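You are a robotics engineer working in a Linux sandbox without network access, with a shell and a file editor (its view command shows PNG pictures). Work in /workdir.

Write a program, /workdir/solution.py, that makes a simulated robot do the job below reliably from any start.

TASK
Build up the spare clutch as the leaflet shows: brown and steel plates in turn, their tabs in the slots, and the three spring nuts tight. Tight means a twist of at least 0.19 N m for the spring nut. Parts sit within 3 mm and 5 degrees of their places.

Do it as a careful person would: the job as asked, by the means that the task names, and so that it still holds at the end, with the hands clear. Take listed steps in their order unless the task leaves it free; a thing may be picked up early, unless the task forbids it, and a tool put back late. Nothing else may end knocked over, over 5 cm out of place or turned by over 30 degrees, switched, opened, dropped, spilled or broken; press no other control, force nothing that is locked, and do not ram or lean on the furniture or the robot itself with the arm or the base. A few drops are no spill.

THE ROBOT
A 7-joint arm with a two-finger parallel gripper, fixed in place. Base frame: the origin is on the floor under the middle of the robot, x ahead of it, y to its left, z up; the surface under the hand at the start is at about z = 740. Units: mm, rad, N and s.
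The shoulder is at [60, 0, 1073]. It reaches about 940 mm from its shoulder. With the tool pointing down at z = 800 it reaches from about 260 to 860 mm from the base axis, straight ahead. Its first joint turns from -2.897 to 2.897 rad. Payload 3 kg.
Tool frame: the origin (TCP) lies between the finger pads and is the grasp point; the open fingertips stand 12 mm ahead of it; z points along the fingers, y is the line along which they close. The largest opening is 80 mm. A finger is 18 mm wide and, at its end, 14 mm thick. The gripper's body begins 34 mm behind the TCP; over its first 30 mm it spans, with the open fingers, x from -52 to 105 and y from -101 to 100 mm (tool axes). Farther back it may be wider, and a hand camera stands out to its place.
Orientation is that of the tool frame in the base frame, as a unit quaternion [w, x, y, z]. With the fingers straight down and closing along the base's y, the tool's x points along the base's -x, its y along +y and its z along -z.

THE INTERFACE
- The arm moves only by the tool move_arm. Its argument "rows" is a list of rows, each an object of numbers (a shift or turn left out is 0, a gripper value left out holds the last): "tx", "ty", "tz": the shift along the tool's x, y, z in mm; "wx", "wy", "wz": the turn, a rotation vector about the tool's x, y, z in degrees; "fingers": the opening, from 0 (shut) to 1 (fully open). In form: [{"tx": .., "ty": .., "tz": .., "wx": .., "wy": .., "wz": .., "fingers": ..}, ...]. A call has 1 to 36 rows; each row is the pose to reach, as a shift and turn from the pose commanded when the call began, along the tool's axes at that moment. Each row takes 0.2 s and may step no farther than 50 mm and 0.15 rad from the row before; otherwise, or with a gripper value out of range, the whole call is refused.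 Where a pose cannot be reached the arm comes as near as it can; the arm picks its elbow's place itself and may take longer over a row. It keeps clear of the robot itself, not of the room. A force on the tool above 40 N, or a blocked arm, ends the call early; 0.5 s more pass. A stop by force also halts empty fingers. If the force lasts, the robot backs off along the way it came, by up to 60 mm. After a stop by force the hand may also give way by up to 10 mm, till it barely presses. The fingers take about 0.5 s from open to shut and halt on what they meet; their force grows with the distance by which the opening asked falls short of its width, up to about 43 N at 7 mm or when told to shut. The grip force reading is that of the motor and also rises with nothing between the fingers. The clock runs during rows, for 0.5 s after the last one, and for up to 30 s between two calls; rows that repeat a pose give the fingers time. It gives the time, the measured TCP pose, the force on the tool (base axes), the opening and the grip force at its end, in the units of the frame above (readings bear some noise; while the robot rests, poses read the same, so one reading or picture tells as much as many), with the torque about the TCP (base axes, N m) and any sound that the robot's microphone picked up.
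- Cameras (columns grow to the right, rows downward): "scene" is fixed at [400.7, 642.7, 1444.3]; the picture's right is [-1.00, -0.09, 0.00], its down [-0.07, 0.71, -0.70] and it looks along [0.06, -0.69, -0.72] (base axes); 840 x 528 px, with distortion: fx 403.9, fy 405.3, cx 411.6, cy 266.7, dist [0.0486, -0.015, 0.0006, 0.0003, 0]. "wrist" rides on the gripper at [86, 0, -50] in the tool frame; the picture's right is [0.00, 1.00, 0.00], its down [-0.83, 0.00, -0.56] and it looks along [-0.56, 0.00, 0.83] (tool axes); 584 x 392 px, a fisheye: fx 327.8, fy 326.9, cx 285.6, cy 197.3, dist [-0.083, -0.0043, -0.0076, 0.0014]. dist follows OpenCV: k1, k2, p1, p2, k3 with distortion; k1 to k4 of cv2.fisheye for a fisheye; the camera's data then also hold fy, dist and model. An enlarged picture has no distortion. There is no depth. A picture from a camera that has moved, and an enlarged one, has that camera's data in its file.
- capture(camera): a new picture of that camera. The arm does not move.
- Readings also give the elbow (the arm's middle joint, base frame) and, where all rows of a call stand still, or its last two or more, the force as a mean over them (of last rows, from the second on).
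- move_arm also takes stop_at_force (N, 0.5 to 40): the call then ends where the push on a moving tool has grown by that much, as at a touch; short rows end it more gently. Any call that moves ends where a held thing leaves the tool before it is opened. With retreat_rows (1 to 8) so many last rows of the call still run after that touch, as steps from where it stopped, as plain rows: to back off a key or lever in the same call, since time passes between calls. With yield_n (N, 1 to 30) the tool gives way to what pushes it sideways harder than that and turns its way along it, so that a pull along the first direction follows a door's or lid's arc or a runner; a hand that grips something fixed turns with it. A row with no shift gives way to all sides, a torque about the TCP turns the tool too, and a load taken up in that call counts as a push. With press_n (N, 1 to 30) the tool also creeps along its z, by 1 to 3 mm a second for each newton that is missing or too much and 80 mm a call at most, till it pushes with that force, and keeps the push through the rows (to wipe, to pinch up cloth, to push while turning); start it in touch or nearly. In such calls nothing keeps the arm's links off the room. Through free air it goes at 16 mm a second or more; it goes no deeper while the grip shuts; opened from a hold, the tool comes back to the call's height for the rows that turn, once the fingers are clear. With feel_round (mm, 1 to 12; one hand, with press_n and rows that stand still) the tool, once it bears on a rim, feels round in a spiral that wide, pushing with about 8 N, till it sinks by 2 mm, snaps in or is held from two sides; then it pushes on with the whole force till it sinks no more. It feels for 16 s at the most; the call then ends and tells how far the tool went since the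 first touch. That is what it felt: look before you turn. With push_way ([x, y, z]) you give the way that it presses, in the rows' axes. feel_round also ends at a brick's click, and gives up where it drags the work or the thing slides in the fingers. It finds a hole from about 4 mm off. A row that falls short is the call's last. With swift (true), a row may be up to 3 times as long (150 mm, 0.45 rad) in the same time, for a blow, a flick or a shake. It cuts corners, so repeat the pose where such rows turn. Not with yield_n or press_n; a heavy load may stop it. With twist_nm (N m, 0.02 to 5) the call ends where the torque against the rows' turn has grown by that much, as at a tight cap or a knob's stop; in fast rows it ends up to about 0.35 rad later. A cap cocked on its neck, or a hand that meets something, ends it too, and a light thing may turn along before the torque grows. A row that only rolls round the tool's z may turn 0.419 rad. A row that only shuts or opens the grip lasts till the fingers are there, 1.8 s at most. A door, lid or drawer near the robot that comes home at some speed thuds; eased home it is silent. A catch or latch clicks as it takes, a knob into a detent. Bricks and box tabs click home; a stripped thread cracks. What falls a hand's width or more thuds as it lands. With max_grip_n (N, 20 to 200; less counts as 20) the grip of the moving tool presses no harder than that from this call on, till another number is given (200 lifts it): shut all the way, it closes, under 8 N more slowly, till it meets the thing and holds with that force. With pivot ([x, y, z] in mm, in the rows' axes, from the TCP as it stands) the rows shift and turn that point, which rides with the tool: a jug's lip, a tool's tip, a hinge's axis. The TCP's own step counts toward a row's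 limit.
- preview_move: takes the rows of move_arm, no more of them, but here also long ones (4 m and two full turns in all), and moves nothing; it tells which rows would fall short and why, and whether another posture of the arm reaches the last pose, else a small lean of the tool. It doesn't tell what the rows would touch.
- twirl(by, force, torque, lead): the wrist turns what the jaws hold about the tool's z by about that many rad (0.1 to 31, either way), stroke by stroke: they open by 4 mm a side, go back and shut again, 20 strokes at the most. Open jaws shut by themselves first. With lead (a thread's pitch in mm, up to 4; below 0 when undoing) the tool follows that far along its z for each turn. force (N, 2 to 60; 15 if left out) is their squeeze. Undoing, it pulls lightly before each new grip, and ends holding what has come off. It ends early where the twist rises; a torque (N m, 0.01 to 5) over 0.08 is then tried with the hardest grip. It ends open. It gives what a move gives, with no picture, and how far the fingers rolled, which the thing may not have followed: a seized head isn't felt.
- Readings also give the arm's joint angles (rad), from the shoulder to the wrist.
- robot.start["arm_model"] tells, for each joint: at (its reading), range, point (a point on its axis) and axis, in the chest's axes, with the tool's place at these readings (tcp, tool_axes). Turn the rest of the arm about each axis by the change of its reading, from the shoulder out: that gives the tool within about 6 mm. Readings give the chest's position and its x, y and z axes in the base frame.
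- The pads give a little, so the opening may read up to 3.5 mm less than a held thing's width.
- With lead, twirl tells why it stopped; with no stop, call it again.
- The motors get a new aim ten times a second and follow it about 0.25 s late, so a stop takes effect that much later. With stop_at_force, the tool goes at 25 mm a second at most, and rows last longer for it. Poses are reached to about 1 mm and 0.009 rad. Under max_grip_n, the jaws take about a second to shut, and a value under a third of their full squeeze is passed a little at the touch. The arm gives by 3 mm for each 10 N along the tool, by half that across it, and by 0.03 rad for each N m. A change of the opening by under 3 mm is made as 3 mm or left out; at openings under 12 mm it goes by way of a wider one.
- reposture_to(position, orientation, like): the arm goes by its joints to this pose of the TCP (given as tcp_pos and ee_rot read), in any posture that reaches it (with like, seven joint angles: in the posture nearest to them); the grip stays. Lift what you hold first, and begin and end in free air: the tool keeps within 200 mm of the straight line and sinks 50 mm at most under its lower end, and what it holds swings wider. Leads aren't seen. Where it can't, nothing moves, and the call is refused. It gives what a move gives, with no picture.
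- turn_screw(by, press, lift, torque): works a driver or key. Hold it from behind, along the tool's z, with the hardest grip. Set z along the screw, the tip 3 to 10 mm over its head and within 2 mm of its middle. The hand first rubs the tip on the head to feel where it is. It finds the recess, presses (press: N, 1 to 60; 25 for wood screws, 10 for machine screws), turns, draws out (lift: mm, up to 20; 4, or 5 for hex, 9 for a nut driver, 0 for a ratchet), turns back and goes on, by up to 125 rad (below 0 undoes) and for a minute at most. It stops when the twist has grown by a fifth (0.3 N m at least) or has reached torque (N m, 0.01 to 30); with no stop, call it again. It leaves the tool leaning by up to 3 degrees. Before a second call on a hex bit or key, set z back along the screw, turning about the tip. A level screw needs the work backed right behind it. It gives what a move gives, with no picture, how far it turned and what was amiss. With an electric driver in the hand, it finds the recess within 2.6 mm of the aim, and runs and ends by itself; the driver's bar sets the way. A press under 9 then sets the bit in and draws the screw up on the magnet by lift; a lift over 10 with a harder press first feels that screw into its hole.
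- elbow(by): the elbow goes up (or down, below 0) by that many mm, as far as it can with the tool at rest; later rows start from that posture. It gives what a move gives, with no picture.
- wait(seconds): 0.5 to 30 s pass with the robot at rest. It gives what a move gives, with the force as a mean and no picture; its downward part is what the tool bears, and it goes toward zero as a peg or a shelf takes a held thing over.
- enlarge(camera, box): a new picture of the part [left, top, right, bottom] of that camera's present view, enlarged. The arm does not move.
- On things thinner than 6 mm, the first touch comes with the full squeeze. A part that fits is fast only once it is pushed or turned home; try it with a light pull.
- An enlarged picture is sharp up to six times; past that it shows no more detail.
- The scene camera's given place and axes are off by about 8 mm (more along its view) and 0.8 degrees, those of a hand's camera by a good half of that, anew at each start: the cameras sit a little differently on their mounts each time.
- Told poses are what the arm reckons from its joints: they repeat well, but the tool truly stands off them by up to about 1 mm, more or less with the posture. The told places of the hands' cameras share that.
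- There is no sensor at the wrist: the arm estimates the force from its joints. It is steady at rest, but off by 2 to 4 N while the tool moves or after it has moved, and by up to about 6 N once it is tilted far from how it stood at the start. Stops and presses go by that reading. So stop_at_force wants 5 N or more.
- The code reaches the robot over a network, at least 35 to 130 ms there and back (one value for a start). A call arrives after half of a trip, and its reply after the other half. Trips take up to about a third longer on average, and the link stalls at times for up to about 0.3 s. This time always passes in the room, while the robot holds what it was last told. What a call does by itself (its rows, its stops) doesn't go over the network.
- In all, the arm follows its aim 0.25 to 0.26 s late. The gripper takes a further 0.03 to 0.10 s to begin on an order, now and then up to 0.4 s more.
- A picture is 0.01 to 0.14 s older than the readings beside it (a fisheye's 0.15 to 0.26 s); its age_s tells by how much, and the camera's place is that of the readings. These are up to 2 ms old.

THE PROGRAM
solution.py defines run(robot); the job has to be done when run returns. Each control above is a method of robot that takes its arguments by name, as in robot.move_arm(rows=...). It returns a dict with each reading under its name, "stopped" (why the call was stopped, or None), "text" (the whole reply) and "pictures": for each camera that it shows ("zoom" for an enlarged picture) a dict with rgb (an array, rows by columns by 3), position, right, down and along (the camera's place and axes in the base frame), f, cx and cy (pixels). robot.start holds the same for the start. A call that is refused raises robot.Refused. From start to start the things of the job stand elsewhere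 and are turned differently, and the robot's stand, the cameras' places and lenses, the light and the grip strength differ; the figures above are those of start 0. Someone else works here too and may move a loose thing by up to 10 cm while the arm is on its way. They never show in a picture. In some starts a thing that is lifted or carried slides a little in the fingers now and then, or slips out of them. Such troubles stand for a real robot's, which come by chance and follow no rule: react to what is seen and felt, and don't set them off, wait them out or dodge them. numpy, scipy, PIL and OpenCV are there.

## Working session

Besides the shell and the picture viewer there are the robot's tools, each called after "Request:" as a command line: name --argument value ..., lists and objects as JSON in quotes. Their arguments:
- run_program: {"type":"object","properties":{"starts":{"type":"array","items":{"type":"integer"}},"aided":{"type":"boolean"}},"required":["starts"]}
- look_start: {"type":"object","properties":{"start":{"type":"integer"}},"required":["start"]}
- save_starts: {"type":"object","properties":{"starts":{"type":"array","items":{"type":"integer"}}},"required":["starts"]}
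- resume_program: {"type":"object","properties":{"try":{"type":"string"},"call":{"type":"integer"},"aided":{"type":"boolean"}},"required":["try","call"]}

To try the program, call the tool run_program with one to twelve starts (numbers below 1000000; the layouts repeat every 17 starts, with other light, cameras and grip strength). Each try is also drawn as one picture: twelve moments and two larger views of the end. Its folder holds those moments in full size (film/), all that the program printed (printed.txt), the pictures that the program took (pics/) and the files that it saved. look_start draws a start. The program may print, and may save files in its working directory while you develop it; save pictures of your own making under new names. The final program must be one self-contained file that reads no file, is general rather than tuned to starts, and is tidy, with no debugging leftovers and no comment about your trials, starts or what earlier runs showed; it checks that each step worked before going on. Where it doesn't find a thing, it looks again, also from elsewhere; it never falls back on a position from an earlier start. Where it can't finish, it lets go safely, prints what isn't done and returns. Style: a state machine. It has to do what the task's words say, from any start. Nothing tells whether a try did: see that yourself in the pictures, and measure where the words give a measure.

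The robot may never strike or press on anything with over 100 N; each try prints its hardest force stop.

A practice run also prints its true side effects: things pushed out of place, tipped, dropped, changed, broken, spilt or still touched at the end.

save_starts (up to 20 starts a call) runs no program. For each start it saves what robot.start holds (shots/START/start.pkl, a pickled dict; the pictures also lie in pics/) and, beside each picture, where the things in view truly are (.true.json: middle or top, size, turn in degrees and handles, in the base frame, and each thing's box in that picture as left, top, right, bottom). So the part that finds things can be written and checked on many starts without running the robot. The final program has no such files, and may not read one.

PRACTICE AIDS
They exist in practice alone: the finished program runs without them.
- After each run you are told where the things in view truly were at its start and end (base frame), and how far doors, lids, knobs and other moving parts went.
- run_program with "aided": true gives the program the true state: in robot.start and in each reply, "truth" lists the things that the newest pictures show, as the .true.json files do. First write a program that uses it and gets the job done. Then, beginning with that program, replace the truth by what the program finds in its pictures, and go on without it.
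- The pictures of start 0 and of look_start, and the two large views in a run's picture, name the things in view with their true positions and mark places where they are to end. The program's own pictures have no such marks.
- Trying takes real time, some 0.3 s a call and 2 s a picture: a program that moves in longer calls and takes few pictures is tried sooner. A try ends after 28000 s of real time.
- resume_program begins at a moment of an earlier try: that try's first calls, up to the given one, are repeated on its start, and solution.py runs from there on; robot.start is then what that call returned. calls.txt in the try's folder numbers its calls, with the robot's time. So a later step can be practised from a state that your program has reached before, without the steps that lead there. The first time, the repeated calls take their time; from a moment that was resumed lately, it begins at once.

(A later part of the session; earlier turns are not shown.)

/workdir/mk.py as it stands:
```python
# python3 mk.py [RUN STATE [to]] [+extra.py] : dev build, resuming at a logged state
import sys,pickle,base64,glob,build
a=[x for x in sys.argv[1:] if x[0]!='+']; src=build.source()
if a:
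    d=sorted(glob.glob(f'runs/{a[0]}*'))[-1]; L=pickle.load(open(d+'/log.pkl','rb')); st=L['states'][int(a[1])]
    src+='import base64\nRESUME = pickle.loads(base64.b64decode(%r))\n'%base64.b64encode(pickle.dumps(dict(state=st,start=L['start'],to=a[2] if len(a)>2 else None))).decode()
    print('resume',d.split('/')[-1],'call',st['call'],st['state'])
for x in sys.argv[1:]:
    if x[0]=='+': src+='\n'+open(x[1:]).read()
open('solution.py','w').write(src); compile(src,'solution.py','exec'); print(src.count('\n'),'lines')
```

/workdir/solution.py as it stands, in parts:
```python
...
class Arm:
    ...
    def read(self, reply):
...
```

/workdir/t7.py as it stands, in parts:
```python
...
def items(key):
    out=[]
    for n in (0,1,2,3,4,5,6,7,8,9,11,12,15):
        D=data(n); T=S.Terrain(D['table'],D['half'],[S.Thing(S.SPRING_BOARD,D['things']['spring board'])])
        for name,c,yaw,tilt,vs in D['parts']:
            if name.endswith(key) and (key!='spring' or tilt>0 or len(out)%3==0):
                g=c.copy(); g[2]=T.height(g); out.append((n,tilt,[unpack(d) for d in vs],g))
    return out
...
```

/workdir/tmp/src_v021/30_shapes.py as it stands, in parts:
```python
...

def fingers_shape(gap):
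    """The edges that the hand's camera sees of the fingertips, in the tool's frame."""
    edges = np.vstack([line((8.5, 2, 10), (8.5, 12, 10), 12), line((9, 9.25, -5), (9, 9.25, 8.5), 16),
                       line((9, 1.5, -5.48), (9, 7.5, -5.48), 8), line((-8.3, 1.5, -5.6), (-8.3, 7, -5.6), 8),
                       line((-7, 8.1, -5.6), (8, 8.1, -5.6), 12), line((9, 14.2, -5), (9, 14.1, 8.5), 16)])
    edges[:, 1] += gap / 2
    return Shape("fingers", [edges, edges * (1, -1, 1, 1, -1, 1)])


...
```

```bash
cd /workdir && python3 - <<'E'
old=open('tmp/src_v021/30_shapes.py').read()
i=old.index('def fingers_shape')
s=open('src/30_shapes.py').read().rstrip('\n')+'\n\n\n'+old[i:].rstrip('\n')+'\n'
open('src/30_shapes.py','w').write(s)
E
cat > names.py <<'E'
"""undefined/unused global names, attribute checks"""
import ast, builtins, symtable, sys, re
f = sys.argv[1] if len(sys.argv)>1 else 'solution.py'
src=open(f).read()
top=symtable.symtable(src,f,'exec')
defined={s.get_name() for s in top.get_symbols() if s.is_assigned() or s.is_imported() or s.is_namespace()}
used=set()
def walk(t):
    for s in t.get_symbols():
        if s.is_referenced() and (s.is_global() or t is top):
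            used.add(s.get_name())
            if s.get_name() not in defined and not hasattr(builtins,s.get_name()):
                print('UNDEFINED',s.get_name(),'in',t.get_name(),t.get_lineno())
        if t is not top and t.get_type()=='function' and s.is_local() and s.is_assigned() and not s.is_referenced() and not s.is_parameter() and s.get_name()!='_':
            # may be used by children
            def inner(c):
                return any((x.get_name()==s.get_name() and x.is_free()) for x in c.get_symbols()) or any(inner(d) for d in c.get_children())
            if not any(inner(c) for c in t.get_children()): print('unused local',s.get_name(),'in',t.get_name(),t.get_lineno())
    for c in t.get_children(): walk(c)
walk(top)
print('unused globals:',sorted(defined-used-{'run'}))
tree=ast.parse(src)
stored=set(); loaded={}
for n in ast.walk(tree):
    if isinstance(n,ast.Attribute):
        if isinstance(n.ctx,ast.Store): stored.add(n.attr)
        else: loaded.setdefault(n.attr,[]).append(n)
    if isinstance(n,ast.ClassDef):
        for b in n.body:
            if isinstance(b,ast.FunctionDef): stored.add(b.name)
            if isinstance(b,ast.AnnAssign): stored.add(b.target.id)
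            if isinstance(b,ast.Assign):
                for t in b.targets:
                    for x in ast.walk(t):
                        if isinstance(x,ast.Name): stored.add(x.id)
import numpy as np
known=set(dir(np.ndarray))|set(dir(list))|set(dir(dict))|set(dir(str))|set(dir(set))|set(dir(float))
mods={'np','cv2','math','itertools','functools','ndimage','optimize','robot','time','dataclasses','Rotation','pickle','spatial'}
for a,ns in loaded.items():
    if a in stored or a in known: continue
    bad=[]
    for n in ns:
        r=n
        while isinstance(r,ast.Attribute): r=r.value
        if isinstance(r,ast.Name) and r.id in mods: continue
        bad.append(n.lineno)
    if bad: print('attr?',a,bad[:4])
print('unused attrs/methods:',sorted(a for a in stored if a not in loaded and not a.startswith('__')))
E
python3 mk.py && python3 names.py && wc -l solution.py src/*
```

```text
2616 lines
unused local directions in search 795
unused local normals in refine 844
unused local camera in misfits 945
unused local basket in misfits 945
unused local wood in find_boards 1029
unused local cells in find_boards 1029
unused local index in find_boards 1029
unused local view in find_boards 1029
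unused local frames in find_boards 1029
unused local rough in find_leaflet 1051
unused local height in resting_poses 1087
unused local looks in right_colour 1100
unused local middle in right_colour 1100
unused local face in right_colour 1100
unused local cell in identify 1129
unused local slack in identify 1129
unused local cells in mask 1261
unused local ground in find_in_basket 1297
unused local move in put_basket 1345
unused local terrain in travel 1354
unused local cruise in travel 1354
unused local bottom in grip_places 1598
unused local top in grip_places 1598
unused local across in grip_places 1598
unused local radius in grip_places 1598
unused local cost in grips_of 1625
unused local drop in plan_laying 1690
unused local board in parking_spots 1738
unused local pad in sight_held 1899
unused local hold in roll_driver 2192
unused local foot in lay_driver 2255
unused local y in widen_search 2373
unused globals: ['BOSS_RADIUS', 'THREAD_START', '_', 'os']
attr? x [955]
attr? vertices [1190]
attr? as_rotvec [33]
attr? query [1803]
attr? __name__ [2603, 2601, 2603]
attr? as_matrix [641, 174, 119]
attr? enlarge [901]
attr? Counter [1526, 1526, 2301]
attr? suppress [2032, 2539]
attr? move_arm [222, 192, 227]
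attr? capture [893]
unused attrs/methods: ['axis']
  2616 solution.py
    96 src/10_geometry.py
   136 src/20_arm.py
   398 src/30_shapes.py
   281 src/40_vision.py
    47 src/45_calib.py
   100 src/50_layout.py
    91 src/52_parts.py
   105 src/55_terrain.py
    64 src/57_find.py
    91 src/60_bench.py
   145 src/65_setup.py
   253 src/70_plan.py
   248 src/80_hands.py
    73 src/85_nuts.py
   154 src/86_driver.py
   272 src/90_job.py
    62 src/95_dev.py
  5232 total
```

Request:
run_program --starts '[42,43,47,49,50,35,34,36]' --aided true

```text
start 42: the program ran to its end; ended at 1720 s after 826 calls; force stops 0; side effects: none; picture: runs/036_start42/film.png
truly, at the start (base frame, mm): clutch basket middle [502.0, 514.0, 785.0], turned -44.0 degrees; brown friction plate middle [257.0, 558.0, 758.0], turned -53.0 degrees; steel clutch plate middle [169.0, 674.0, 758.0], turned -53.0 degrees; brown friction plate middle [285.0, 763.0, 758.0], turned -53.0 degrees; steel clutch plate middle [373.0, 647.0, 758.0], turned -53.0 degrees; brown friction plate middle [765.0, 280.0, 766.0], turned -43.0 degrees; clutch pusher middle [683.0, 500.0, 747.0], turned -39.0 degrees; pressure plate middle [797.0, 211.0, 761.0], turned -153.0 degrees; red clutch spring middle [715.0, 144.0, 758.0], turned -140.0 degrees; red clutch spring middle [579.0, 407.0, 758.0], turned -81.0 degrees; red clutch spring middle [445.0, 296.0, 747.0], turned -134.0 degrees; spring nut middle [488.0, 258.0, 754.0], turned -72.0 degrees; spring nut middle [479.0, 327.0, 747.0], turned 36.0 degrees; spring nut middle [659.0, 380.0, 754.0], turned 106.0 degrees; clutch plate board middle [271.0, 661.0, 748.0], turned -53.0 degrees
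truly, at the end (base frame, mm): clutch basket middle [502.0, 514.0, 785.0], turned -44.0 degrees; brown friction plate middle [502.0, 514.0, 785.0], turned -104.0 degrees; brown friction plate middle [501.0, 514.0, 790.0], turned -165.0 degrees; brown friction plate middle [501.0, 514.0, 795.0], turned 76.0 degrees; pressure plate middle [502.0, 514.0, 806.0], turned -165.0 degrees; red clutch spring middle [517.0, 529.0, 809.0], turned -125.0 degrees; red clutch spring middle [480.0, 520.0, 809.0], turned -173.0 degrees; red clutch spring middle [508.0, 493.0, 809.0], turned 170.0 degrees; spring nut middle [517.0, 530.0, 823.0], turned -38.0 degrees; spring nut middle [480.0, 520.0, 823.0], turned 26.0 degrees; spring nut middle [508.0, 493.0, 823.0], turned 20.0 degrees; yellow nut driver middle [595.0, 178.0, 764.0], turned -44.0 degrees; clutch spring board middle [659.0, 277.0, 750.0], turned -43.0 degrees
13 204.96] gap 32.0
    #135 basket basket v172 q 0.81 [501.1 513.8 784.3] tilt 0.0 yaw 135.6 err [-0.9 -0.2  0.3] tilt 0 yaw -44.0
      touch idle -0.04 [-0.15 -0.25  2.34]
Setback: the socket does not sink over the nut.
[138] recover step 13 call 695 t 1520 cpu 147
[139] tighten step 13 call 697 t 1523 cpu 147
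    #136 socket socket v173 q 0.74 [481.4 518.  864.6] tilt 0.2 yaw 15.9 
      socket [ 39.89  -3.82 204.67] gap 31.8
    #137 basket basket v174 q 0.80 [500.7 513.9 784.1] tilt 0.0 yaw 135.8 err [-1.3 -0.1  0.1] tilt 0 yaw -44.0
      touch idle -0.04 [ 0.05 -0.61  2.1 ]
      sunk [ 2.2  2.5  2.4  2.4  2.5  2.6  3.4  7.9 11.4]
      twists [0.19 0.17 0.23 0.09 0.38 0.45 0.41] gap 31.8
[140] tighten step 13 call 726 t 1563 cpu 148
    #138 socket socket v175 q 0.74 [507.6 490.4 865.3] tilt 0.5 yaw 12.4 
      socket [ 40.14  -3.44 204.63] gap 31.6
    #139 basket basket v176 q 0.82 [500.8 514.  784.1] tilt 0.0 yaw 135.7 err [-1.2 -0.   0.1] tilt 0 yaw -44.0
      touch idle -0.02 [-0.21 -0.65  2.2 ]
      sunk [ 2.2  2.5  2.5  2.5  2.6  2.7  5.9 11.4 11.5]
      twists [ 0.06 -0.03  0.18  0.2   0.22  0.24  0.34  0.36  0.46] gap 31.6
[141] tighten step 13 call 757 t 1604 cpu 149
    #140 socket socket v177 q 0.74 [516.6 529.  864.1] tilt 0.0 yaw 14.0 
      socket [ 40.37  -3.32 204.58] gap 31.6
    #141 basket basket v178 q 0.81 [501.2 514.4 783.9] tilt 0.0 yaw 135.7 err [-0.8  0.4 -0.1] tilt 0 yaw -44.0
      touch idle 0.02 [ 0.35 -0.6   2.01]
Setback: the socket does not sink over the nut.
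[142] recover step 13 call 786 t 1641 cpu 150
[143] tighten step 13 call 788 t 1644 cpu 150
    #142 socket socket v179 q 0.74 [518.3 529.6 863.4] tilt 0.2 yaw 14.0 
      socket [ 42.    -2.65 204.27] gap 31.6
    #143 basket basket v180 q 0.80 [501.  514.3 783.8] tilt 0.0 yaw 135.8 err [-1.   0.3 -0.2] tilt 0 yaw -44.0
      touch idle -0.00 [ 0.14 -0.35  2.05]
      sunk [ 2.   2.2  2.2  2.2  2.3  2.2  2.6  7.7 11. ]
      twists [0.19 0.09 0.11 0.28 0.28 0.41 0.45] gap 31.6
[144] lay_driver step 13 call 817 t 1684 cpu 152
      laid 0 46 short [-0.2 -0.4  0.3] [ 3.6 -0.6  3.6] False
[145] inspect step 13 call 821 t 1699 cpu 152
    #144 inspect nut driver v182 q 0.66 [594.2 179.2 760.9] tilt 87.5 yaw 43.8 err [-0.8  1.2 -3.1] tilt 0 yaw -44.0
[146] plan_driver step 13 call 825 t 1711 cpu 158
      driver off 13.5 askew 0.4
[147] finish step 13 call 825 t 1711 cpu 158
The clutch is built and its three nuts are tight; the nut driver is back in its place.

start 43: the program ran to its end; ended at 1380 s after 617 calls; force stops 0; side effects: none; picture: runs/036_start43/film.png
truly, at the start (base frame, mm): clutch basket middle [493.0, 441.0, 785.0], turned -47.0 degrees; brown friction plate middle [251.0, 499.0, 758.0], turned -53.0 degrees; steel clutch plate middle [163.0, 616.0, 758.0], turned -53.0 degrees; brown friction plate middle [279.0, 704.0, 758.0], turned -53.0 degrees; steel clutch plate middle [367.0, 588.0, 758.0], turned -53.0 degrees; brown friction plate middle [768.0, 217.0, 758.0], turned -46.0 degrees; clutch pusher middle [503.0, 220.0, 756.0], turned -164.0 degrees; pressure plate middle [660.0, 365.0, 767.0], turned 155.0 degrees; red clutch spring middle [542.0, 337.0, 747.0], turned -134.0 degrees; red clutch spring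 middle [483.0, 249.0, 758.0], turned 99.0 degrees; red clutch spring middle [670.0, 139.0, 758.0], turned -81.0 degrees; spring nut middle [762.0, 348.0, 747.0], turned 133.0 degrees; spring nut middle [463.0, 180.0, 745.0], turned -95.0 degrees; spring nut middle [667.0, 203.0, 754.0], turned -140.0 degrees; clutch plate board middle [265.0, 602.0, 748.0], turned -53.0 degrees; clutch spring board middle [662.0, 220.0, 750.0], turned -46.0 degrees
truly, at the end (base frame, mm): clutch basket middle [493.0, 441.0, 785.0], turned -47.0 degrees; brown friction plate middle [493.0, 441.0, 785.0], turned -107.0 degrees; brown friction plate middle [493.0, 441.0, 790.0], turned -107.0 degrees; brown friction plate middle [493.0, 441.0, 795.0], turned 73.0 degrees; pressure plate middle [493.0, 441.0, 806.0], turned 73.0 degrees; red clutch spring middle [472.0, 447.0, 809.0], turned -130.0 degrees; red clutch spring middle [498.0, 419.0, 809.0], turned 140.0 degrees; red clutch spring middle [509.0, 456.0, 809.0], turned -69.0 degrees; spring nut middle [498.0, 420.0, 823.0], turned -141.0 degrees; spring nut middle [472.0, 448.0, 823.0], turned -76.0 degrees; spring nut middle [509.0, 456.0, 823.0], turned 157.0 degrees; yellow nut driver middle [523.0, 214.0, 761.0], turned -63.0 degrees; clutch spring board middle [662.0, 220.0, 750.0], turned -46.0 degrees
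 [508.6 455.9 823.3] tilt 0.1 yaw -167.6 err [-0.4 -0.1 -0.3] tilt 0 yaw 163.0
      nut at [ 0.29 -0.22 39.71] yaw 12.4
[112] screw step 13 call 532 t 1198 cpu 133
    #119 basket basket v147 q 0.77 [492.6 440.4 783.7] tilt 0.0 yaw 132.7 err [-0.4 -0.6 -0.3] tilt 0 yaw -47.0
    #120 nut nut v148 q 0.76 [508.7 455.7 820.9] tilt 0.3 yaw 132.5 err [-0.3 -0.4 -0.8] tilt 0 yaw -77.0
      nut at [ 0.28 -0.18 37.16] yaw 12.5
[114] screw step 13 call 553 t 1252 cpu 134
    #121 basket basket v149 q 0.76 [492.7 440.7 783.7] tilt 0.0 yaw 132.7 err [-0.3 -0.3 -0.3] tilt 0 yaw -47.0
    #122 nut nut v150 q 0.74 [508.8 456.  818.1] tilt 0.2 yaw 132.5 err [-0.1 -0.  -0.6] tilt 0 yaw 43.0
      nut at [ 0.26 -0.25 34.36] yaw 12.5
[116] screw step 13 call 569 t 1284 cpu 135
    #123 basket basket v151 q 0.76 [492.6 440.4 783.7] tilt 0.0 yaw 132.8 err [-0.4 -0.6 -0.3] tilt 0 yaw -47.0
    #124 nut nut v152 q 0.79 [508.7 455.7 817.8] tilt 0.2 yaw 168.8 err [-0.3 -0.4 -0.9] tilt 0 yaw -101.0
      nut at [ 0.27 -0.19 34.07] yaw -11.2
[118] inspect step 13 call 584 t 1314 cpu 136
    #125 inspect nut driver v154 q 0.57 [600.3 113.3 760.3] tilt 87.7 yaw 40.9 err [-0.7  0.3 -3.7] tilt 0 yaw -46.0
[119] plan_driver step 13 call 588 t 1324 cpu 143
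[120] pick_driver step 13 call 588 t 1324 cpu 143
    #126 pregrasp nut driver v155 q 0.75 [599.8 113.1 760.6] tilt 88.4 yaw 41.5 err [-1.2  0.1 -3.4] tilt 0 yaw -46.0
   grip nut driver gap 32.9 of 32.8 slant 41 tilt 47 short 0.3
[121] right_driver step 13 call 594 t 1342 cpu 143
Setback: the arm stopped on its way: out of reach.
[122] recover step 13 call 597 t 1356 cpu 143
Setback: the arm stopped on its way: out of reach.
[123] recover step 13 call 599 t 1358 cpu 143
Setback: the arm stopped on its way: out of reach.
[124] recover step 13 call 601 t 1360 cpu 143
Setback: the arm stopped on its way: out of reach.
[125] recover step 13 call 603 t 1362 cpu 143
Setback: the arm stopped on its way: out of reach.
[126] recover step 13 call 605 t 1364 cpu 143
Setback: the arm stopped on its way: out of reach.
[127] recover step 13 call 607 t 1366 cpu 143
Setback: the arm stopped on its way: out of reach.
[128] recover step 13 call 609 t 1368 cpu 143
Setback: the arm stopped on its way: out of reach.
[129] recover step 13 call 611 t 1370 cpu 143
Setback: the arm stopped on its way: out of reach.
[130] give_up step 13 call 613 t 1372 cpu 143
Not done: 0 of 3 nuts are tight; still to be fitted: nothing. The nut driver may be out of place.

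start 47: the program ran to its end; ended at 1649 s after 755 calls; force stops 0; side effects: none; picture: runs/036_start47/film.png
truly, at the start (base frame, mm): clutch basket middle [501.0, 566.0, 785.0], turned -28.0 degrees; brown friction plate middle [215.0, 555.0, 758.0], turned -45.0 degrees; steel clutch plate middle [112.0, 659.0, 758.0], turned -45.0 degrees; brown friction plate middle [216.0, 761.0, 758.0], turned -45.0 degrees; steel clutch plate middle [319.0, 657.0, 758.0], turned -45.0 degrees; brown friction plate middle [743.0, 323.0, 758.0], turned -41.0 degrees; clutch pusher middle [803.0, 356.0, 756.0], turned 34.0 degrees; pressure plate middle [613.0, 410.0, 767.0], turned -130.0 degrees; red clutch spring middle [673.0, 277.0, 758.0], turned 38.0 degrees; red clutch spring middle [643.0, 535.0, 747.0], turned 142.0 degrees; red clutch spring middle [699.0, 439.0, 758.0], turned 103.0 degrees; spring nut middle [661.0, 200.0, 754.0], turned -159.0 degrees; spring nut middle [755.0, 433.0, 747.0], turned -163.0 degrees; spring nut middle [717.0, 209.0, 754.0], turned 11.0 degrees; clutch plate board middle [215.0, 658.0, 748.0], turned -45.0 degrees; yellow nut driver middle [585.0, 205.0, 764.0], turned -41.0 degrees
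truly, at the end (base frame, mm): clutch basket middle [501.0, 567.0, 785.0], turned -28.0 degrees; brown friction plate middle [501.0, 566.0, 785.0], turned -88.0 degrees; brown friction plate middle [501.0, 566.0, 795.0], turned -148.0 degrees; brown friction plate middle [501.0, 567.0, 790.0], turned 92.0 degrees; pressure plate middle [501.0, 566.0, 806.0], turned -149.0 degrees; red clutch spring middle [512.0, 585.0, 809.0], turned 53.0 degrees; red clutch spring middle [479.0, 565.0, 809.0], turned 66.0 degrees; red clutch spring middle [513.0, 547.0, 809.0], turned -152.0 degrees; spring nut middle [513.0, 548.0, 823.0], turned -159.0 degrees; spring nut middle [479.0, 566.0, 823.0], turned 156.0 degrees; spring nut middle [512.0, 586.0, 823.0], turned 27.0 degrees; yellow nut driver middle [577.0, 214.0, 764.0], turned -43.0 degrees; clutch spring board middle [637.0, 316.0, 750.0], turned -41.0 degrees
p nut driver v167 q 0.77 [583.6 207.1 760.7] tilt 88.2 yaw 46.4 err [-1.3  2.1 -3.3] tilt 0 yaw -41.0
   grip nut driver gap 33.1 of 32.8 slant 41 tilt 48 short 0.3
[127] right_driver step 13 call 621 t 1427 cpu 181
      righted [ 1.59 -0.59  3.63] [566.37 233.74 748.84] [565.7 234.4 956.9]
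[128] tighten step 13 call 625 t 1443 cpu 181
    #137 socket socket v168 q 0.50 [496.1 579.2 863.1] tilt 0.2 yaw 18.1 
      socket [ 19.85  -6.67 207.96] gap 32.4
    #138 basket basket v169 q 0.77 [499.5 567.8 784.1] tilt 0.1 yaw 151.7 err [-1.5  0.8  0.1] tilt 0 yaw -28.0
      touch idle -0.04 [ 0.16 -0.46  0.16]
Setback: the socket does not sink over the nut.
[129] recover step 13 call 654 t 1484 cpu 182
[130] tighten step 13 call 656 t 1487 cpu 182
    #139 socket socket v170 q 0.75 [479.4 567.1 864. ] tilt 0.5 yaw 18.4 
      socket [ 23.08  -6.45 207.63] gap 32.4
    #140 basket basket v171 q 0.78 [500.  567.4 784.1] tilt 0.1 yaw 151.7 err [-1.   0.4  0.1] tilt 0 yaw -28.0
      touch idle -0.12 [-0.01 -0.21  0.68]
      sunk [0.7 0.7 0.7 0.9 1.  5.5 9.6 9.6]
      twists [ 0.2   0.08  0.08 -0.03  0.24  0.44  0.24  0.52] gap 32.0
[131] tighten step 13 call 685 t 1528 cpu 183
    #141 socket socket v172 q 0.67 [511.2 547.8 864.8] tilt 0.2 yaw 15.6 
      socket [ 22.48  -6.64 207.69] gap 32.0
    #142 basket basket v173 q 0.80 [500.1 567.5 784.1] tilt 0.1 yaw 151.8 err [-0.9  0.5  0.1] tilt 0 yaw -28.0
      touch idle -0.20 [ 0.08 -0.61  0.9 ]
      sunk [0.9 0.9 0.9 0.7 0.7 0.8 1.1 4.5 9.7 9.7]
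      twists [0.11 0.14 0.13 0.22 0.28 0.27 0.4  0.46] gap 32.0
[132] tighten step 13 call 716 t 1569 cpu 184
    #143 socket socket v174 q 0.78 [512.8 585.2 864. ] tilt 0.5 yaw 17.3 
      socket [ 24.54  -5.96 207.5 ] gap 32.0
    #144 basket basket v175 q 0.78 [499.5 567.1 784.2] tilt 0.0 yaw 151.7 err [-1.5  0.1  0.2] tilt 0 yaw -28.0
      touch idle -0.16 [-0.27 -0.48  0.77]
      sunk [0.8 1.1 1.1 1.1 1.1 1.1 1.2 1.3 5.2 9.1 9.8]
      twists [0.19 0.14 0.18 0.32 0.24 0.52] gap 31.6
[133] lay_driver step 13 call 746 t 1611 cpu 185
      laid 0 46 short [-0.1 -0.3  1.2] [ 2.9 -2.5  6.5] False
[134] inspect step 13 call 750 t 1628 cpu 186
    #145 inspect nut driver v177 q 0.56 [576.5 216.5 762.2] tilt 88.7 yaw 45.8 err [-0.5  2.5 -1.8] tilt 0 yaw -43.0
[135] plan_driver step 13 call 754 t 1640 cpu 192
      driver off 12.4 askew 0.9
[136] finish step 13 call 754 t 1640 cpu 192
The clutch is built and its three nuts are tight; the nut driver is back in its place.

start 49: the program ran to its end; ended at 1917 s after 763 calls; force stops 1, the hardest at 44 N; side effects: none; picture: runs/036_start49/film.png
truly, at the start (base frame, mm): clutch basket middle [534.0, 481.0, 785.0], turned -42.0 degrees; brown friction plate middle [252.0, 513.0, 758.0], turned -49.0 degrees; steel clutch plate middle [156.0, 624.0, 758.0], turned -49.0 degrees; brown friction plate middle [267.0, 719.0, 758.0], turned -49.0 degrees; steel clutch plate middle [362.0, 608.0, 758.0], turned -49.0 degrees; brown friction plate middle [809.0, 230.0, 758.0], turned -51.0 degrees; clutch pusher middle [814.0, 292.0, 756.0], turned -136.0 degrees; pressure plate middle [717.0, 345.0, 767.0], turned -51.0 degrees; red clutch spring middle [630.0, 301.0, 758.0], turned -51.0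 degrees; red clutch spring middle [540.0, 260.0, 758.0], turned 72.0 degrees; red clutch spring middle [858.0, 318.0, 747.0], turned 131.0 degrees; spring nut middle [679.0, 273.0, 754.0], turned -37.0 degrees; spring nut middle [651.0, 408.0, 747.0], turned 82.0 degrees; spring nut middle [597.0, 264.0, 754.0], turned 17.0 degrees; clutch plate board middle [259.0, 616.0, 748.0], turned -49.0 degrees
truly, at the end (base frame, mm): clutch basket middle [534.0, 481.0, 785.0], turned -42.0 degrees; brown friction plate middle [534.0, 481.0, 785.0], turned -102.0 degrees; brown friction plate middle [534.0, 481.0, 790.0], turned -102.0 degrees; brown friction plate middle [534.0, 480.0, 795.0], turned 78.0 degrees; pressure plate middle [534.0, 481.0, 806.0], turned -42.0 degrees; red clutch spring middle [512.0, 485.0, 809.0], turned 161.0 degrees; red clutch spring middle [541.0, 460.0, 809.0], turned 132.0 degrees; red clutch spring middle [549.0, 497.0, 809.0], turned -128.0 degrees; spring nut middle [548.0, 497.0, 823.0], turned 12.0 degrees; spring nut middle [512.0, 485.0, 823.0], turned -57.0 degrees; spring nut middle [541.0, 460.0, 823.0], turned -19.0 degrees; yellow nut driver middle [477.0, 259.0, 759.0], turned 7.0 degrees; clutch spring board middle [704.0, 242.0, 750.0], turned -51.0 degrees
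driver step 13 call 705 t 1726 cpu 249
    #140 pregrasp nut driver v183 q 0.74 [631.9 141.6 759.7] tilt 88.2 yaw 37.4 err [-2.1 -0.4 -2.3] tilt 79 yaw -49.0
   grip nut driver gap 29.4 of 32.8 slant 41 tilt 47 short 0.2
[161] right_driver step 13 call 711 t 1744 cpu 249
      righted [ 0.53  0.03 -0.66] [548.75 250.86 748.76] [548.  250.9 952. ]
[162] tighten step 13 call 715 t 1760 cpu 249
    #141 socket socket v184 q 0.31 [479.4 474.1 863.9] tilt 0.3 yaw 11.9 
Setback: the nut driver's socket is not to be made out.
[163] recover step 13 call 717 t 1767 cpu 250
[164] lay_driver step 13 call 719 t 1769 cpu 250
      laid 0 46 short [0.8 0.8 0.1] [ 0.4  0.1 -0.4] False
[165] inspect step 13 call 723 t 1787 cpu 250
    #142 inspect nut driver v186 q 0.60 [628.6 146.  760.8] tilt 87.8 yaw 36.7 err [-2.4 -1.  -1.2] tilt 79 yaw -49.0
[166] plan_driver step 13 call 727 t 1799 cpu 256
[167] pick_driver step 13 call 727 t 1799 cpu 256
    #143 pregrasp nut driver v187 q 0.72 [628.3 146.6 760.2] tilt 88.0 yaw 36.9 err [-2.7 -0.4 -1.8] tilt 79 yaw -49.0
   grip nut driver gap 29.4 of 32.8 slant 41 tilt 47 short 0.3
[168] right_driver step 13 call 733 t 1818 cpu 256
      righted [-0.41  0.25  1.87] [548.75 250.86 748.76] [549.4 250.9 948.4]
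[169] tighten step 13 call 737 t 1834 cpu 257
    #144 socket socket v188 q 0.33 [551.3 466.6 864.6] tilt 0.3 yaw 12.1 
Setback: the nut driver's socket is not to be made out.
[170] recover step 13 call 739 t 1841 cpu 257
[171] lay_driver step 13 call 741 t 1844 cpu 257
      laid 0 46 short [0.3 0.4 0.3] [-0.3  0.3  2. ] False
[172] inspect step 13 call 745 t 1860 cpu 257
    #145 inspect nut driver v190 q 0.60 [630.3 142.8 760.7] tilt 87.7 yaw 36.8 err [-1.7 -1.2 -1.3] tilt 79 yaw -49.0
    #146 inspect nut driver v192 q 0.57 [630.1 143.2 761.1] tilt 87.9 yaw 37.0 err [-1.9 -0.8 -0.9] tilt 79 yaw -49.0
[173] plan_driver step 13 call 753 t 1888 cpu 268
[174] pick_driver step 13 call 753 t 1888 cpu 268
    #147 pregrasp nut driver v193 q 0.72 [629.4 143.5 760.9] tilt 88.1 yaw 37.0 err [-2.6 -0.6 -1.1] tilt 79 yaw -49.0
   grip nut driver gap 29.4 of 32.8 slant 41 tilt 47 short -0.3
[175] right_driver step 13 call 759 t 1905 cpu 268
   !! 761 move_arm stopped in row 6: the held thing left the tool; the commanded pose is now the measured one
Setback: the nut driver did not come to stand.
[176] give_up step 13 call 761 t 1914 cpu 268
Not done: 0 of 3 nuts are tight; still to be fitted: nothing. The nut driver may be out of place.

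start 50: the program ran to its end; ended at 1478 s after 681 calls; force stops 0; side effects: none; picture: runs/036_start50/film.png
truly, at the start (base frame, mm): clutch basket middle [608.0, 388.0, 785.0], turned -52.0 degrees; brown friction plate middle [375.0, 456.0, 758.0], turned -41.0 degrees; steel clutch plate middle [266.0, 552.0, 758.0], turned -41.0 degrees; brown friction plate middle [362.0, 662.0, 758.0], turned -41.0 degrees; steel clutch plate middle [472.0, 565.0, 758.0], turned -41.0 degrees; brown friction plate middle [875.0, 171.0, 758.0], turned -47.0 degrees; clutch pusher middle [816.0, 112.0, 756.0], turned 109.0 degrees; pressure plate middle [838.0, 278.0, 765.0], turned 44.0 degrees; red clutch spring middle [852.0, 78.0, 758.0], turned -139.0 degrees; red clutch spring middle [763.0, 144.0, 758.0], turned -70.0 degrees; red clutch spring middle [766.0, 368.0, 758.0], turned 82.0 degrees; spring nut middle [711.0, 213.0, 754.0], turned 178.0 degrees; spring nut middle [763.0, 196.0, 754.0], turned 60.0 degrees; spring nut middle [663.0, 267.0, 754.0], turned -127.0 degrees; yellow nut driver middle [708.0, 67.0, 764.0], turned -47.0 degrees
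truly, at the end (base frame, mm): clutch basket middle [608.0, 387.0, 785.0], turned -52.0 degrees; brown friction plate middle [607.0, 387.0, 795.0], turned -112.0 degrees; pressure plate middle [608.0, 387.0, 806.0], turned -53.0 degrees; red clutch spring middle [625.0, 400.0, 809.0], turned -120.0 degrees; red clutch spring middle [610.0, 365.0, 809.0], turned 39.0 degrees; red clutch spring middle [587.0, 395.0, 809.0], turned 12.0 degrees; spring nut middle [611.0, 365.0, 823.0], turned 146.0 degrees; spring nut middle [625.0, 400.0, 823.0], turned -6.0 degrees; spring nut middle [587.0, 395.0, 823.0], turned -178.0 degrees; yellow nut driver middle [700.0, 78.0, 764.0], turned -47.0 degrees; clutch spring board middle [769.0, 174.0, 750.0], turned -47.0 degrees
t 0 yaw -47.0
   grip nut driver gap 33.0 of 32.8 slant 41 tilt 46 short 0.1
[109] right_driver step 13 call 543 t 1247 cpu 133
      righted [1.61 0.62 3.39] [701.62  98.51 748.69] [702.1  98.8 955.8]
[110] tighten step 13 call 547 t 1264 cpu 133
    #118 socket socket v143 q 0.61 [601.8 396.7 865.2] tilt 0.4 yaw 1.8 
      socket [ 16.21  -1.16 207.09] gap 31.6
    #119 basket basket v144 q 0.82 [607.1 386.4 783.9] tilt 0.1 yaw 127.9 err [-0.9 -0.6 -0.1] tilt 0 yaw -52.0
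      touch idle -0.17 [0.83 0.14 0.54]
      touch idle -0.17 [-0.18 -0.03  0.3 ]
Setback: the socket does not sink over the nut.
[111] recover step 13 call 578 t 1309 cpu 134
[112] tighten step 13 call 580 t 1312 cpu 134
    #120 socket socket v145 q 0.78 [589.9 395.1 863.9] tilt 0.3 yaw 2.2 
      socket [ 18.76  -0.71 206.89] gap 31.6
    #121 basket basket v146 q 0.80 [607.3 386.1 784. ] tilt 0.0 yaw 127.8 err [-0.7 -0.9 -0. ] tilt 0 yaw -52.0
      touch idle -0.22 [0.24 0.25 1.21]
      sunk [1.2 1.2 1.2 1.2 1.3 1.4 1.9 9.8 9.8]
      twists [0.14 0.17 0.15 0.22 0.23 0.28 0.25 0.38 0.42] gap 31.6
[113] tighten step 13 call 611 t 1355 cpu 135
    #122 socket socket v147 q 0.80 [611.4 363.4 864.1] tilt 0.2 yaw -1.5 
      socket [ 20.15  -0.15 206.76] gap 31.6
    #123 basket basket v148 q 0.81 [607.2 386.1 783.9] tilt 0.1 yaw 127.8 err [-0.8 -0.9 -0.1] tilt 0 yaw -52.0
      touch idle -0.17 [-0.46 -0.78  0.74]
      touch idle -0.17 [0.34 0.12 0.54]
      sunk [ 1.5  1.8  9.6 10.1]
      twists [ 0.03 -0.03 -0.03  0.08  0.29  0.24  0.32  0.28  0.39  0.43] gap 31.6
[114] tighten step 13 call 640 t 1397 cpu 136
    #124 socket socket v149 q 0.75 [625.6 398.4 864.8] tilt 0.3 yaw -0.1 
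      socket [ 20.7    0.22 206.71] gap 31.6
    #125 basket basket v150 q 0.78 [607.5 385.7 784.2] tilt 0.1 yaw 127.7 err [-0.5 -1.3  0.2] tilt 0 yaw -52.0
      touch idle -0.15 [-0.   -0.17  1.26]
      sunk [ 1.3  1.6  1.7  1.7  1.7  1.6  1.7  1.8  7.4 10.5]
      twists [0.05 0.05 0.19 0.25 0.33 0.22 0.25 0.36 0.43] gap 31.6
[115] lay_driver step 13 call 672 t 1440 cpu 137
      laid 0 46 short [0.3 0.1 0.9] [0.1 0.8 0.6] False
[116] inspect step 13 call 676 t 1456 cpu 137
    #126 inspect nut driver v152 q 0.62 [698.7  78.  762.4] tilt 87.2 yaw 40.3 err [-1.3 -0.  -1.6] tilt 0 yaw -47.0
[117] plan_driver step 13 call 680 t 1469 cpu 144
      driver off 13.1 askew 0.2
[118] finish step 13 call 680 t 1469 cpu 144
The clutch is built and its three nuts are tight; the nut driver is back in its place.

start 35: the program ran to its end; ended at 1565 s after 714 calls; force stops 0; side effects: none; picture: runs/036_start35/film.png
truly, at the start (base frame, mm): clutch basket middle [494.0, 490.0, 785.0], turned -47.0 degrees; brown friction plate middle [180.0, 499.0, 758.0], turned -49.0 degrees; steel clutch plate middle [85.0, 609.0, 758.0], turned -49.0 degrees; brown friction plate middle [195.0, 705.0, 758.0], turned -49.0 degrees; steel clutch plate middle [291.0, 594.0, 758.0], turned -49.0 degrees; brown friction plate middle [751.0, 204.0, 758.0], turned -52.0 degrees; clutch pusher middle [796.0, 298.0, 748.0], turned -71.0 degrees; pressure plate middle [659.0, 275.0, 767.0], turned 107.0 degrees; red clutch spring middle [685.0, 149.0, 758.0], turned 46.0 degrees; red clutch spring middle [585.0, 354.0, 758.0], turned 173.0 degrees; red clutch spring middle [610.0, 160.0, 758.0], turned -5.0 degrees; spring nut middle [470.0, 223.0, 754.0],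 turned 79.0 degrees; spring nut middle [706.0, 116.0, 754.0], turned 141.0 degrees; spring nut middle [468.0, 310.0, 745.0], turned -97.0 degrees; clutch plate board middle [188.0, 602.0, 748.0], turned -49.0 degrees
truly, at the end (base frame, mm): clutch basket middle [494.0, 490.0, 785.0], turned -47.0 degrees; brown friction plate middle [493.0, 490.0, 785.0], turned -107.0 degrees; brown friction plate middle [493.0, 490.0, 790.0], turned -107.0 degrees; brown friction plate middle [493.0, 490.0, 795.0], turned -107.0 degrees; pressure plate middle [494.0, 490.0, 806.0], turned -167.0 degrees; red clutch spring middle [509.0, 505.0, 809.0], turned -25.0 degrees; red clutch spring middle [472.0, 496.0, 809.0], turned 95.0 degrees; red clutch spring middle [499.0, 468.0, 809.0], turned 37.0 degrees; spring nut middle [499.0, 468.0, 823.0], turned 96.0 degrees; spring nut middle [510.0, 505.0, 823.0], turned 156.0 degrees; spring nut middle [473.0, 496.0, 823.0], turned -67.0 degrees; yellow nut driver middle [518.0, 224.0, 761.0], turned -62.0 degrees; clutch spring board middle [646.0, 217.0, 750.0], turned -52.0 degrees
 [510.5 504.2 824. ] tilt 0.1 yaw 132.7 err [ 0.5 -0.8  0.3] tilt 0 yaw 163.0
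      nut at [ 0.05  0.03 40.01] yaw 12.7
[146] screw step 13 call 629 t 1386 cpu 153
    #142 basket basket v183 q 0.82 [494.6 489.3 784. ] tilt 0.0 yaw 133.3 err [ 0.6 -0.7 -0. ] tilt 0 yaw -47.0
    #143 nut nut v184 q 0.81 [510.6 504.8 821. ] tilt 0.2 yaw -167.0 err [ 0.6 -0.2 -0.7] tilt 0 yaw -77.0
      nut at [ 0.29 -0.2  37.02] yaw 13.0
[148] screw step 13 call 650 t 1436 cpu 154
    #144 basket basket v185 q 0.82 [494.6 489.3 784.1] tilt 0.0 yaw 133.3 err [ 0.6 -0.7  0.1] tilt 0 yaw -47.0
    #145 nut nut v186 q 0.80 [510.5 504.7 818.5] tilt 0.2 yaw 133.1 err [ 0.6 -0.3 -0.2] tilt 0 yaw 43.0
      nut at [ 0.29 -0.17 34.36] yaw 13.1
[150] screw step 13 call 666 t 1468 cpu 155
    #146 basket basket v187 q 0.82 [494.9 489.3 784.2] tilt 0.0 yaw 133.3 err [ 0.9 -0.7  0.2] tilt 0 yaw -47.0
    #147 nut nut v188 q 0.84 [510.9 504.7 818.1] tilt 0.2 yaw 169.4 err [ 0.9 -0.3 -0.6] tilt 0 yaw -101.0
      nut at [ 0.29 -0.21 33.92] yaw -10.6
[152] inspect step 13 call 681 t 1499 cpu 156
    #148 inspect nut driver v190 q 0.67 [574.1 115.9 762.1] tilt 87.2 yaw 35.9 err [-0.9 -0.1 -1.9] tilt 0 yaw -52.0
[153] plan_driver step 13 call 685 t 1510 cpu 162
[154] pick_driver step 13 call 685 t 1510 cpu 163
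    #149 pregrasp nut driver v191 q 0.79 [574.7 116.3 761.9] tilt 87.5 yaw 35.9 err [-0.3  0.3 -2.1] tilt 0 yaw -52.0
   grip nut driver gap 32.8 of 32.8 slant 41 tilt 46 short 0.0
[155] right_driver step 13 call 691 t 1528 cpu 163
Setback: the arm stopped on its way: out of reach.
[156] recover step 13 call 694 t 1541 cpu 163
Setback: the arm stopped on its way: out of reach.
[157] recover step 13 call 696 t 1543 cpu 163
Setback: the arm stopped on its way: out of reach.
[158] recover step 13 call 698 t 1545 cpu 163
Setback: the arm stopped on its way: out of reach.
[159] recover step 13 call 700 t 1547 cpu 163
Setback: the arm stopped on its way: out of reach.
[160] recover step 13 call 702 t 1549 cpu 163
Setback: the arm stopped on its way: out of reach.
[161] recover step 13 call 704 t 1551 cpu 163
Setback: the arm stopped on its way: out of reach.
[162] recover step 13 call 706 t 1553 cpu 163
Setback: the arm stopped on its way: out of reach.
[163] recover step 13 call 708 t 1555 cpu 163
Setback: the arm stopped on its way: out of reach.
[164] give_up step 13 call 710 t 1557 cpu 163
Not done: 0 of 3 nuts are tight; still to be fitted: nothing. The nut driver may be out of place.

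start 34: the program ran to its end; ended at 1683 s after 834 calls; force stops 0; side effects: none; picture: runs/036_start34/film.png
truly, at the start (base frame, mm): clutch basket middle [573.0, -10.0, 785.0], turned -180.0 degrees; brown friction plate middle [405.0, 204.0, 758.0], turned -79.0 degrees; steel clutch plate middle [376.0, 347.0, 758.0], turned -79.0 degrees; brown friction plate middle [519.0, 375.0, 758.0], turned -79.0 degrees; steel clutch plate middle [548.0, 232.0, 758.0], turned -79.0 degrees; brown friction plate middle [590.0, -343.0, 758.0], turned -90.0 degrees; clutch pusher middle [591.0, -349.0, 756.0], turned -95.0 degrees; pressure plate middle [636.0, -199.0, 767.0], turned 97.0 degrees; red clutch spring middle [367.0, -141.0, 758.0], turned 73.0 degrees; red clutch spring middle [513.0, -133.0, 758.0], turned -79.0 degrees; red clutch spring middle [523.0, -428.0, 749.0], turned 24.0 degrees; spring nut middle [428.0, -136.0, 754.0], turned -56.0 degrees; spring nut middle [466.0, -359.0, 754.0], turned 66.0 degrees; spring nut middle [450.0, -210.0, 754.0], turned 104.0 degrees; yellow nut driver middle [397.0, -303.0, 764.0], turned -90.0 degrees; clutch spring board middle [515.0, -268.0, 750.0], turned -90.0 degrees
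truly, at the end (base frame, mm): clutch basket middle [572.0, -11.0, 785.0], turned 180.0 degrees; brown friction plate middle [571.0, -11.0, 785.0], turned -180.0 degrees; brown friction plate middle [571.0, -11.0, 795.0], turned -180.0 degrees; brown friction plate middle [572.0, -11.0, 790.0], turned 0.0 degrees; pressure plate middle [571.0, -10.0, 806.0], turned 60.0 degrees; red clutch spring middle [552.0, 1.0, 809.0], turned 34.0 degrees; red clutch spring middle [590.0, 1.0, 809.0], turned -66.0 degrees; red clutch spring middle [572.0, -32.0, 809.0], turned 34.0 degrees; spring nut middle [591.0, 0.0, 823.0], turned -17.0 degrees; spring nut middle [572.0, -33.0, 823.0], turned 79.0 degrees; spring nut middle [552.0, 0.0, 823.0], turned -162.0 degrees; yellow nut driver middle [401.0, -290.0, 764.0], turned -91.0 degrees; clutch spring board middle [515.0, -268.0, 750.0], turned -90.0 degrees
3 208.68] gap 31.6
    #138 basket basket v166 q 0.81 [571.  -10.7 784. ] tilt 0.1 yaw -0.0 err [-1.   0.3 -0. ] tilt 0 yaw 180.0
      touch idle 0.00 [-0.77  0.4   1.15]
      touch idle 0.00 [-0.26 -0.4   1.46]
      sunk [ 1.6  1.5  1.5  1.6  1.7  1.8  5.   9.  10.4]
      twists [-0.    0.28  0.2   0.34  0.36  0.57] gap 31.6
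[131] tighten step 13 call 711 t 1490 cpu 136
    #139 socket socket v167 q 0.73 [551.9  -0.7 864.5] tilt 0.2 yaw -35.2 
      socket [ 18.24  -1.86 208.7 ] gap 31.6
    #140 basket basket v168 q 0.81 [571.1 -10.7 783.8] tilt 0.0 yaw -0.1 err [-0.9  0.3 -0.2] tilt 0 yaw 180.0
      touch idle 0.02 [ 0.1  -0.19  6.26]
      sunk [6.4]
      twists [0.29 0.27 0.27 0.25 0.48 0.42] gap 31.6
[132] tighten step 13 call 731 t 1520 cpu 136
    #141 socket socket v169 q 0.74 [570.9 -33.2 863.7] tilt 0.1 yaw -38.8 
      socket [ 17.95  -1.72 208.73] gap 31.6
    #142 basket basket v170 q 0.79 [571.2 -10.4 783.9] tilt 0.1 yaw -0.0 err [-0.8  0.6 -0.1] tilt 0 yaw 180.0
      touch idle 0.00 [-0.22 -0.49  1.01]
Setback: the socket does not sink over the nut.
[133] recover step 13 call 760 t 1556 cpu 137
[134] tighten step 13 call 762 t 1559 cpu 137
    #143 socket socket v171 q 0.79 [573.1 -33.5 863.9] tilt 0.3 yaw -38.8 
      socket [ 18.97  -1.62 208.65] gap 31.6
    #144 basket basket v172 q 0.79 [570.9 -10.3 783.9] tilt 0.0 yaw -0.2 err [-1.1  0.7 -0.1] tilt 0 yaw 180.0
      touch idle 0.03 [-0.38 -0.36  1.24]
Setback: the socket does not sink over the nut.
[135] recover step 13 call 791 t 1597 cpu 138
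[136] tighten step 13 call 793 t 1600 cpu 138
    #145 socket socket v173 q 0.78 [571.9 -33.3 864.6] tilt 0.2 yaw -38.2 
      socket [ 20.35  -1.18 208.53] gap 31.6
    #146 basket basket v174 q 0.80 [571.1 -10.5 783.9] tilt 0.0 yaw -0.1 err [-0.9  0.5 -0.1] tilt 0 yaw 180.0
      touch idle 0.10 [-0.42 -0.2   1.04]
      sunk [ 1.1  1.4  1.4  1.4  1.5  1.5  2.   7.6 10.7]
      twists [-0.05 -0.1   0.23  0.21  0.47  0.17  0.28  0.44  0.29  0.51] gap 31.6
[137] lay_driver step 13 call 825 t 1644 cpu 139
      laid 0 46 short [ 1.4 -0.2  0.8] [-2.1 -2.3  4.5] False
[138] inspect step 13 call 829 t 1661 cpu 140
    #147 inspect nut driver v176 q 0.62 [ 400.4 -288.3  760.3] tilt 87.9 yaw -0.9 err [-0.6  1.7 -3.7] tilt 0 yaw -91.0
[139] plan_driver step 13 call 833 t 1674 cpu 146
      driver off 13.7 askew 0.6
[140] finish step 13 call 833 t 1674 cpu 146
The clutch is built and its three nuts are tight; the nut driver is back in its place.

start 36: the program ran to its end; ended at 1687 s after 761 calls; force stops 0; side effects: none; picture: runs/036_start36/film.png
truly, at the start (base frame, mm): clutch basket middle [625.0, 416.0, 785.0], turned -47.0 degrees; brown friction plate middle [407.0, 453.0, 758.0], turned -43.0 degrees; steel clutch plate middle [301.0, 552.0, 758.0], turned -43.0 degrees; brown friction plate middle [401.0, 659.0, 758.0], turned -43.0 degrees; steel clutch plate middle [507.0, 559.0, 758.0], turned -43.0 degrees; brown friction plate middle [872.0, 175.0, 758.0], turned -45.0 degrees; clutch pusher middle [861.0, 260.0, 756.0], turned -25.0 degrees; pressure plate middle [791.0, 333.0, 765.0], turned -32.0 degrees; red clutch spring middle [910.0, 78.0, 747.0], turned 49.0 degrees; red clutch spring middle [809.0, 44.0, 758.0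], turned -60.0 degrees; red clutch spring middle [694.0, 172.0, 758.0], turned -108.0 degrees; spring nut middle [745.0, 179.0, 754.0], turned -163.0 degrees; spring nut middle [590.0, 189.0, 754.0], turned 110.0 degrees; spring nut middle [670.0, 304.0, 745.0], turned 83.0 degrees; clutch plate board middle [404.0, 556.0, 748.0], turned -43.0 degrees
truly, at the end (base frame, mm): clutch basket middle [624.0, 415.0, 785.0], turned -47.0 degrees; brown friction plate middle [625.0, 415.0, 795.0], turned 73.0 degrees; pressure plate middle [625.0, 415.0, 806.0], turned 72.0 degrees; red clutch spring middle [629.0, 394.0, 809.0], turned 10.0 degrees; red clutch spring middle [603.0, 422.0, 809.0], turned -175.0 degrees; spring nut middle [640.0, 430.0, 823.0], turned -151.0 degrees; spring nut middle [629.0, 394.0, 823.0], turned 123.0 degrees; spring nut middle [603.0, 422.0, 823.0], turned 6.0 degrees; yellow nut driver middle [700.0, 77.0, 764.0], turned -45.0 degrees; clutch spring board middle [766.0, 175.0, 750.0], turned -45.0 degrees
8 203.73] gap 31.6
    #126 basket basket v156 q 0.75 [624.4 415.3 783.4] tilt 0.1 yaw 133.4 err [ 0.4  0.3 -0.6] tilt 0 yaw -47.0
      touch idle 0.06 [ 0.09 -0.26 -0.07]
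Setback: the socket does not sink over the nut.
[124] recover step 13 call 619 t 1455 cpu 152
[125] tighten step 13 call 621 t 1458 cpu 152
    #127 socket socket v157 q 0.71 [606.6 421.4 863.4] tilt 0.2 yaw 2.4 
      socket [ 34.03   0.48 203.21] gap 31.6
    #128 basket basket v158 q 0.74 [624.6 415.3 783.3] tilt 0.1 yaw 133.3 err [ 0.6  0.3 -0.7] tilt 0 yaw -47.0
      touch idle -0.05 [0.61 0.35 0.81]
      sunk [0.8 0.8 0.9 0.9 0.9 1.  0.9 4.5 9.6 9.6]
      twists [0.09 0.22 0.2  0.06 0.1  0.42 0.45 0.49] gap 31.6
[126] tighten step 13 call 652 t 1504 cpu 153
    #129 socket socket v159 q 0.80 [630.5 393.6 864. ] tilt 0.2 yaw -0.6 
      socket [ 35.76   0.53 202.92] gap 31.6
    #130 basket basket v160 q 0.76 [624.5 415.1 783.6] tilt 0.1 yaw 133.4 err [ 0.5  0.1 -0.4] tilt 0 yaw -47.0
      touch idle 0.03 [-0.43 -0.03  0.58]
Setback: the socket does not sink over the nut.
[127] recover step 13 call 681 t 1544 cpu 154
[128] tighten step 13 call 683 t 1547 cpu 154
    #131 socket socket v161 q 0.81 [630.8 392.6 863.9] tilt 0.4 yaw -0.7 
      socket [ 36.46   0.78 202.8 ] gap 31.6
    #132 basket basket v162 q 0.76 [624.6 415.4 783.4] tilt 0.1 yaw 133.4 err [ 0.6  0.4 -0.6] tilt 0 yaw -47.0
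      touch idle 0.01 [-0.32  0.27  0.45]
      sunk [0.5 0.9 1.1 1.1 1.1 1.2 1.3 5.2 9.8 9.8]
      twists [0.09 0.08 0.09 0.18 0.2  0.41 0.3  0.45] gap 31.6
[129] tighten step 13 call 714 t 1593 cpu 155
    #133 socket socket v163 q 0.76 [641.5 429.7 863. ] tilt 0.1 yaw 1.3 
      socket [ 37.06   1.1  202.69] gap 31.6
    #134 basket basket v164 q 0.75 [625.2 415.3 783.3] tilt 0.1 yaw 133.3 err [ 1.2  0.3 -0.7] tilt 0 yaw -47.0
      touch idle 0.08 [-0.17  0.57  0.69]
      sunk [0.7 0.7 0.7 0.6 0.6 0.7 0.3 0.3 0.8 0.6 0.6 0.7 0.6 0.6 4.8 9.8 9.8]
      twists [0.06 0.35 0.11 0.28 0.12 0.25 0.42 0.38] gap 31.6
[130] lay_driver step 13 call 752 t 1648 cpu 156
      laid 0 46 short [ 0.3 -0.   0. ] [ 2.1 -1.1  2.4] False
[131] inspect step 13 call 756 t 1664 cpu 156
    #135 inspect nut driver v166 q 0.57 [700.   76.1 760.2] tilt 86.7 yaw 41.8 err [ 0.  -0.9 -3.8] tilt 0 yaw -45.0
[132] plan_driver step 13 call 760 t 1677 cpu 162
      driver off 11.8 askew 0.4
[133] finish step 13 call 760 t 1677 cpu 162
The clutch is built and its three nuts are tight; the nut driver is back in its place.
```

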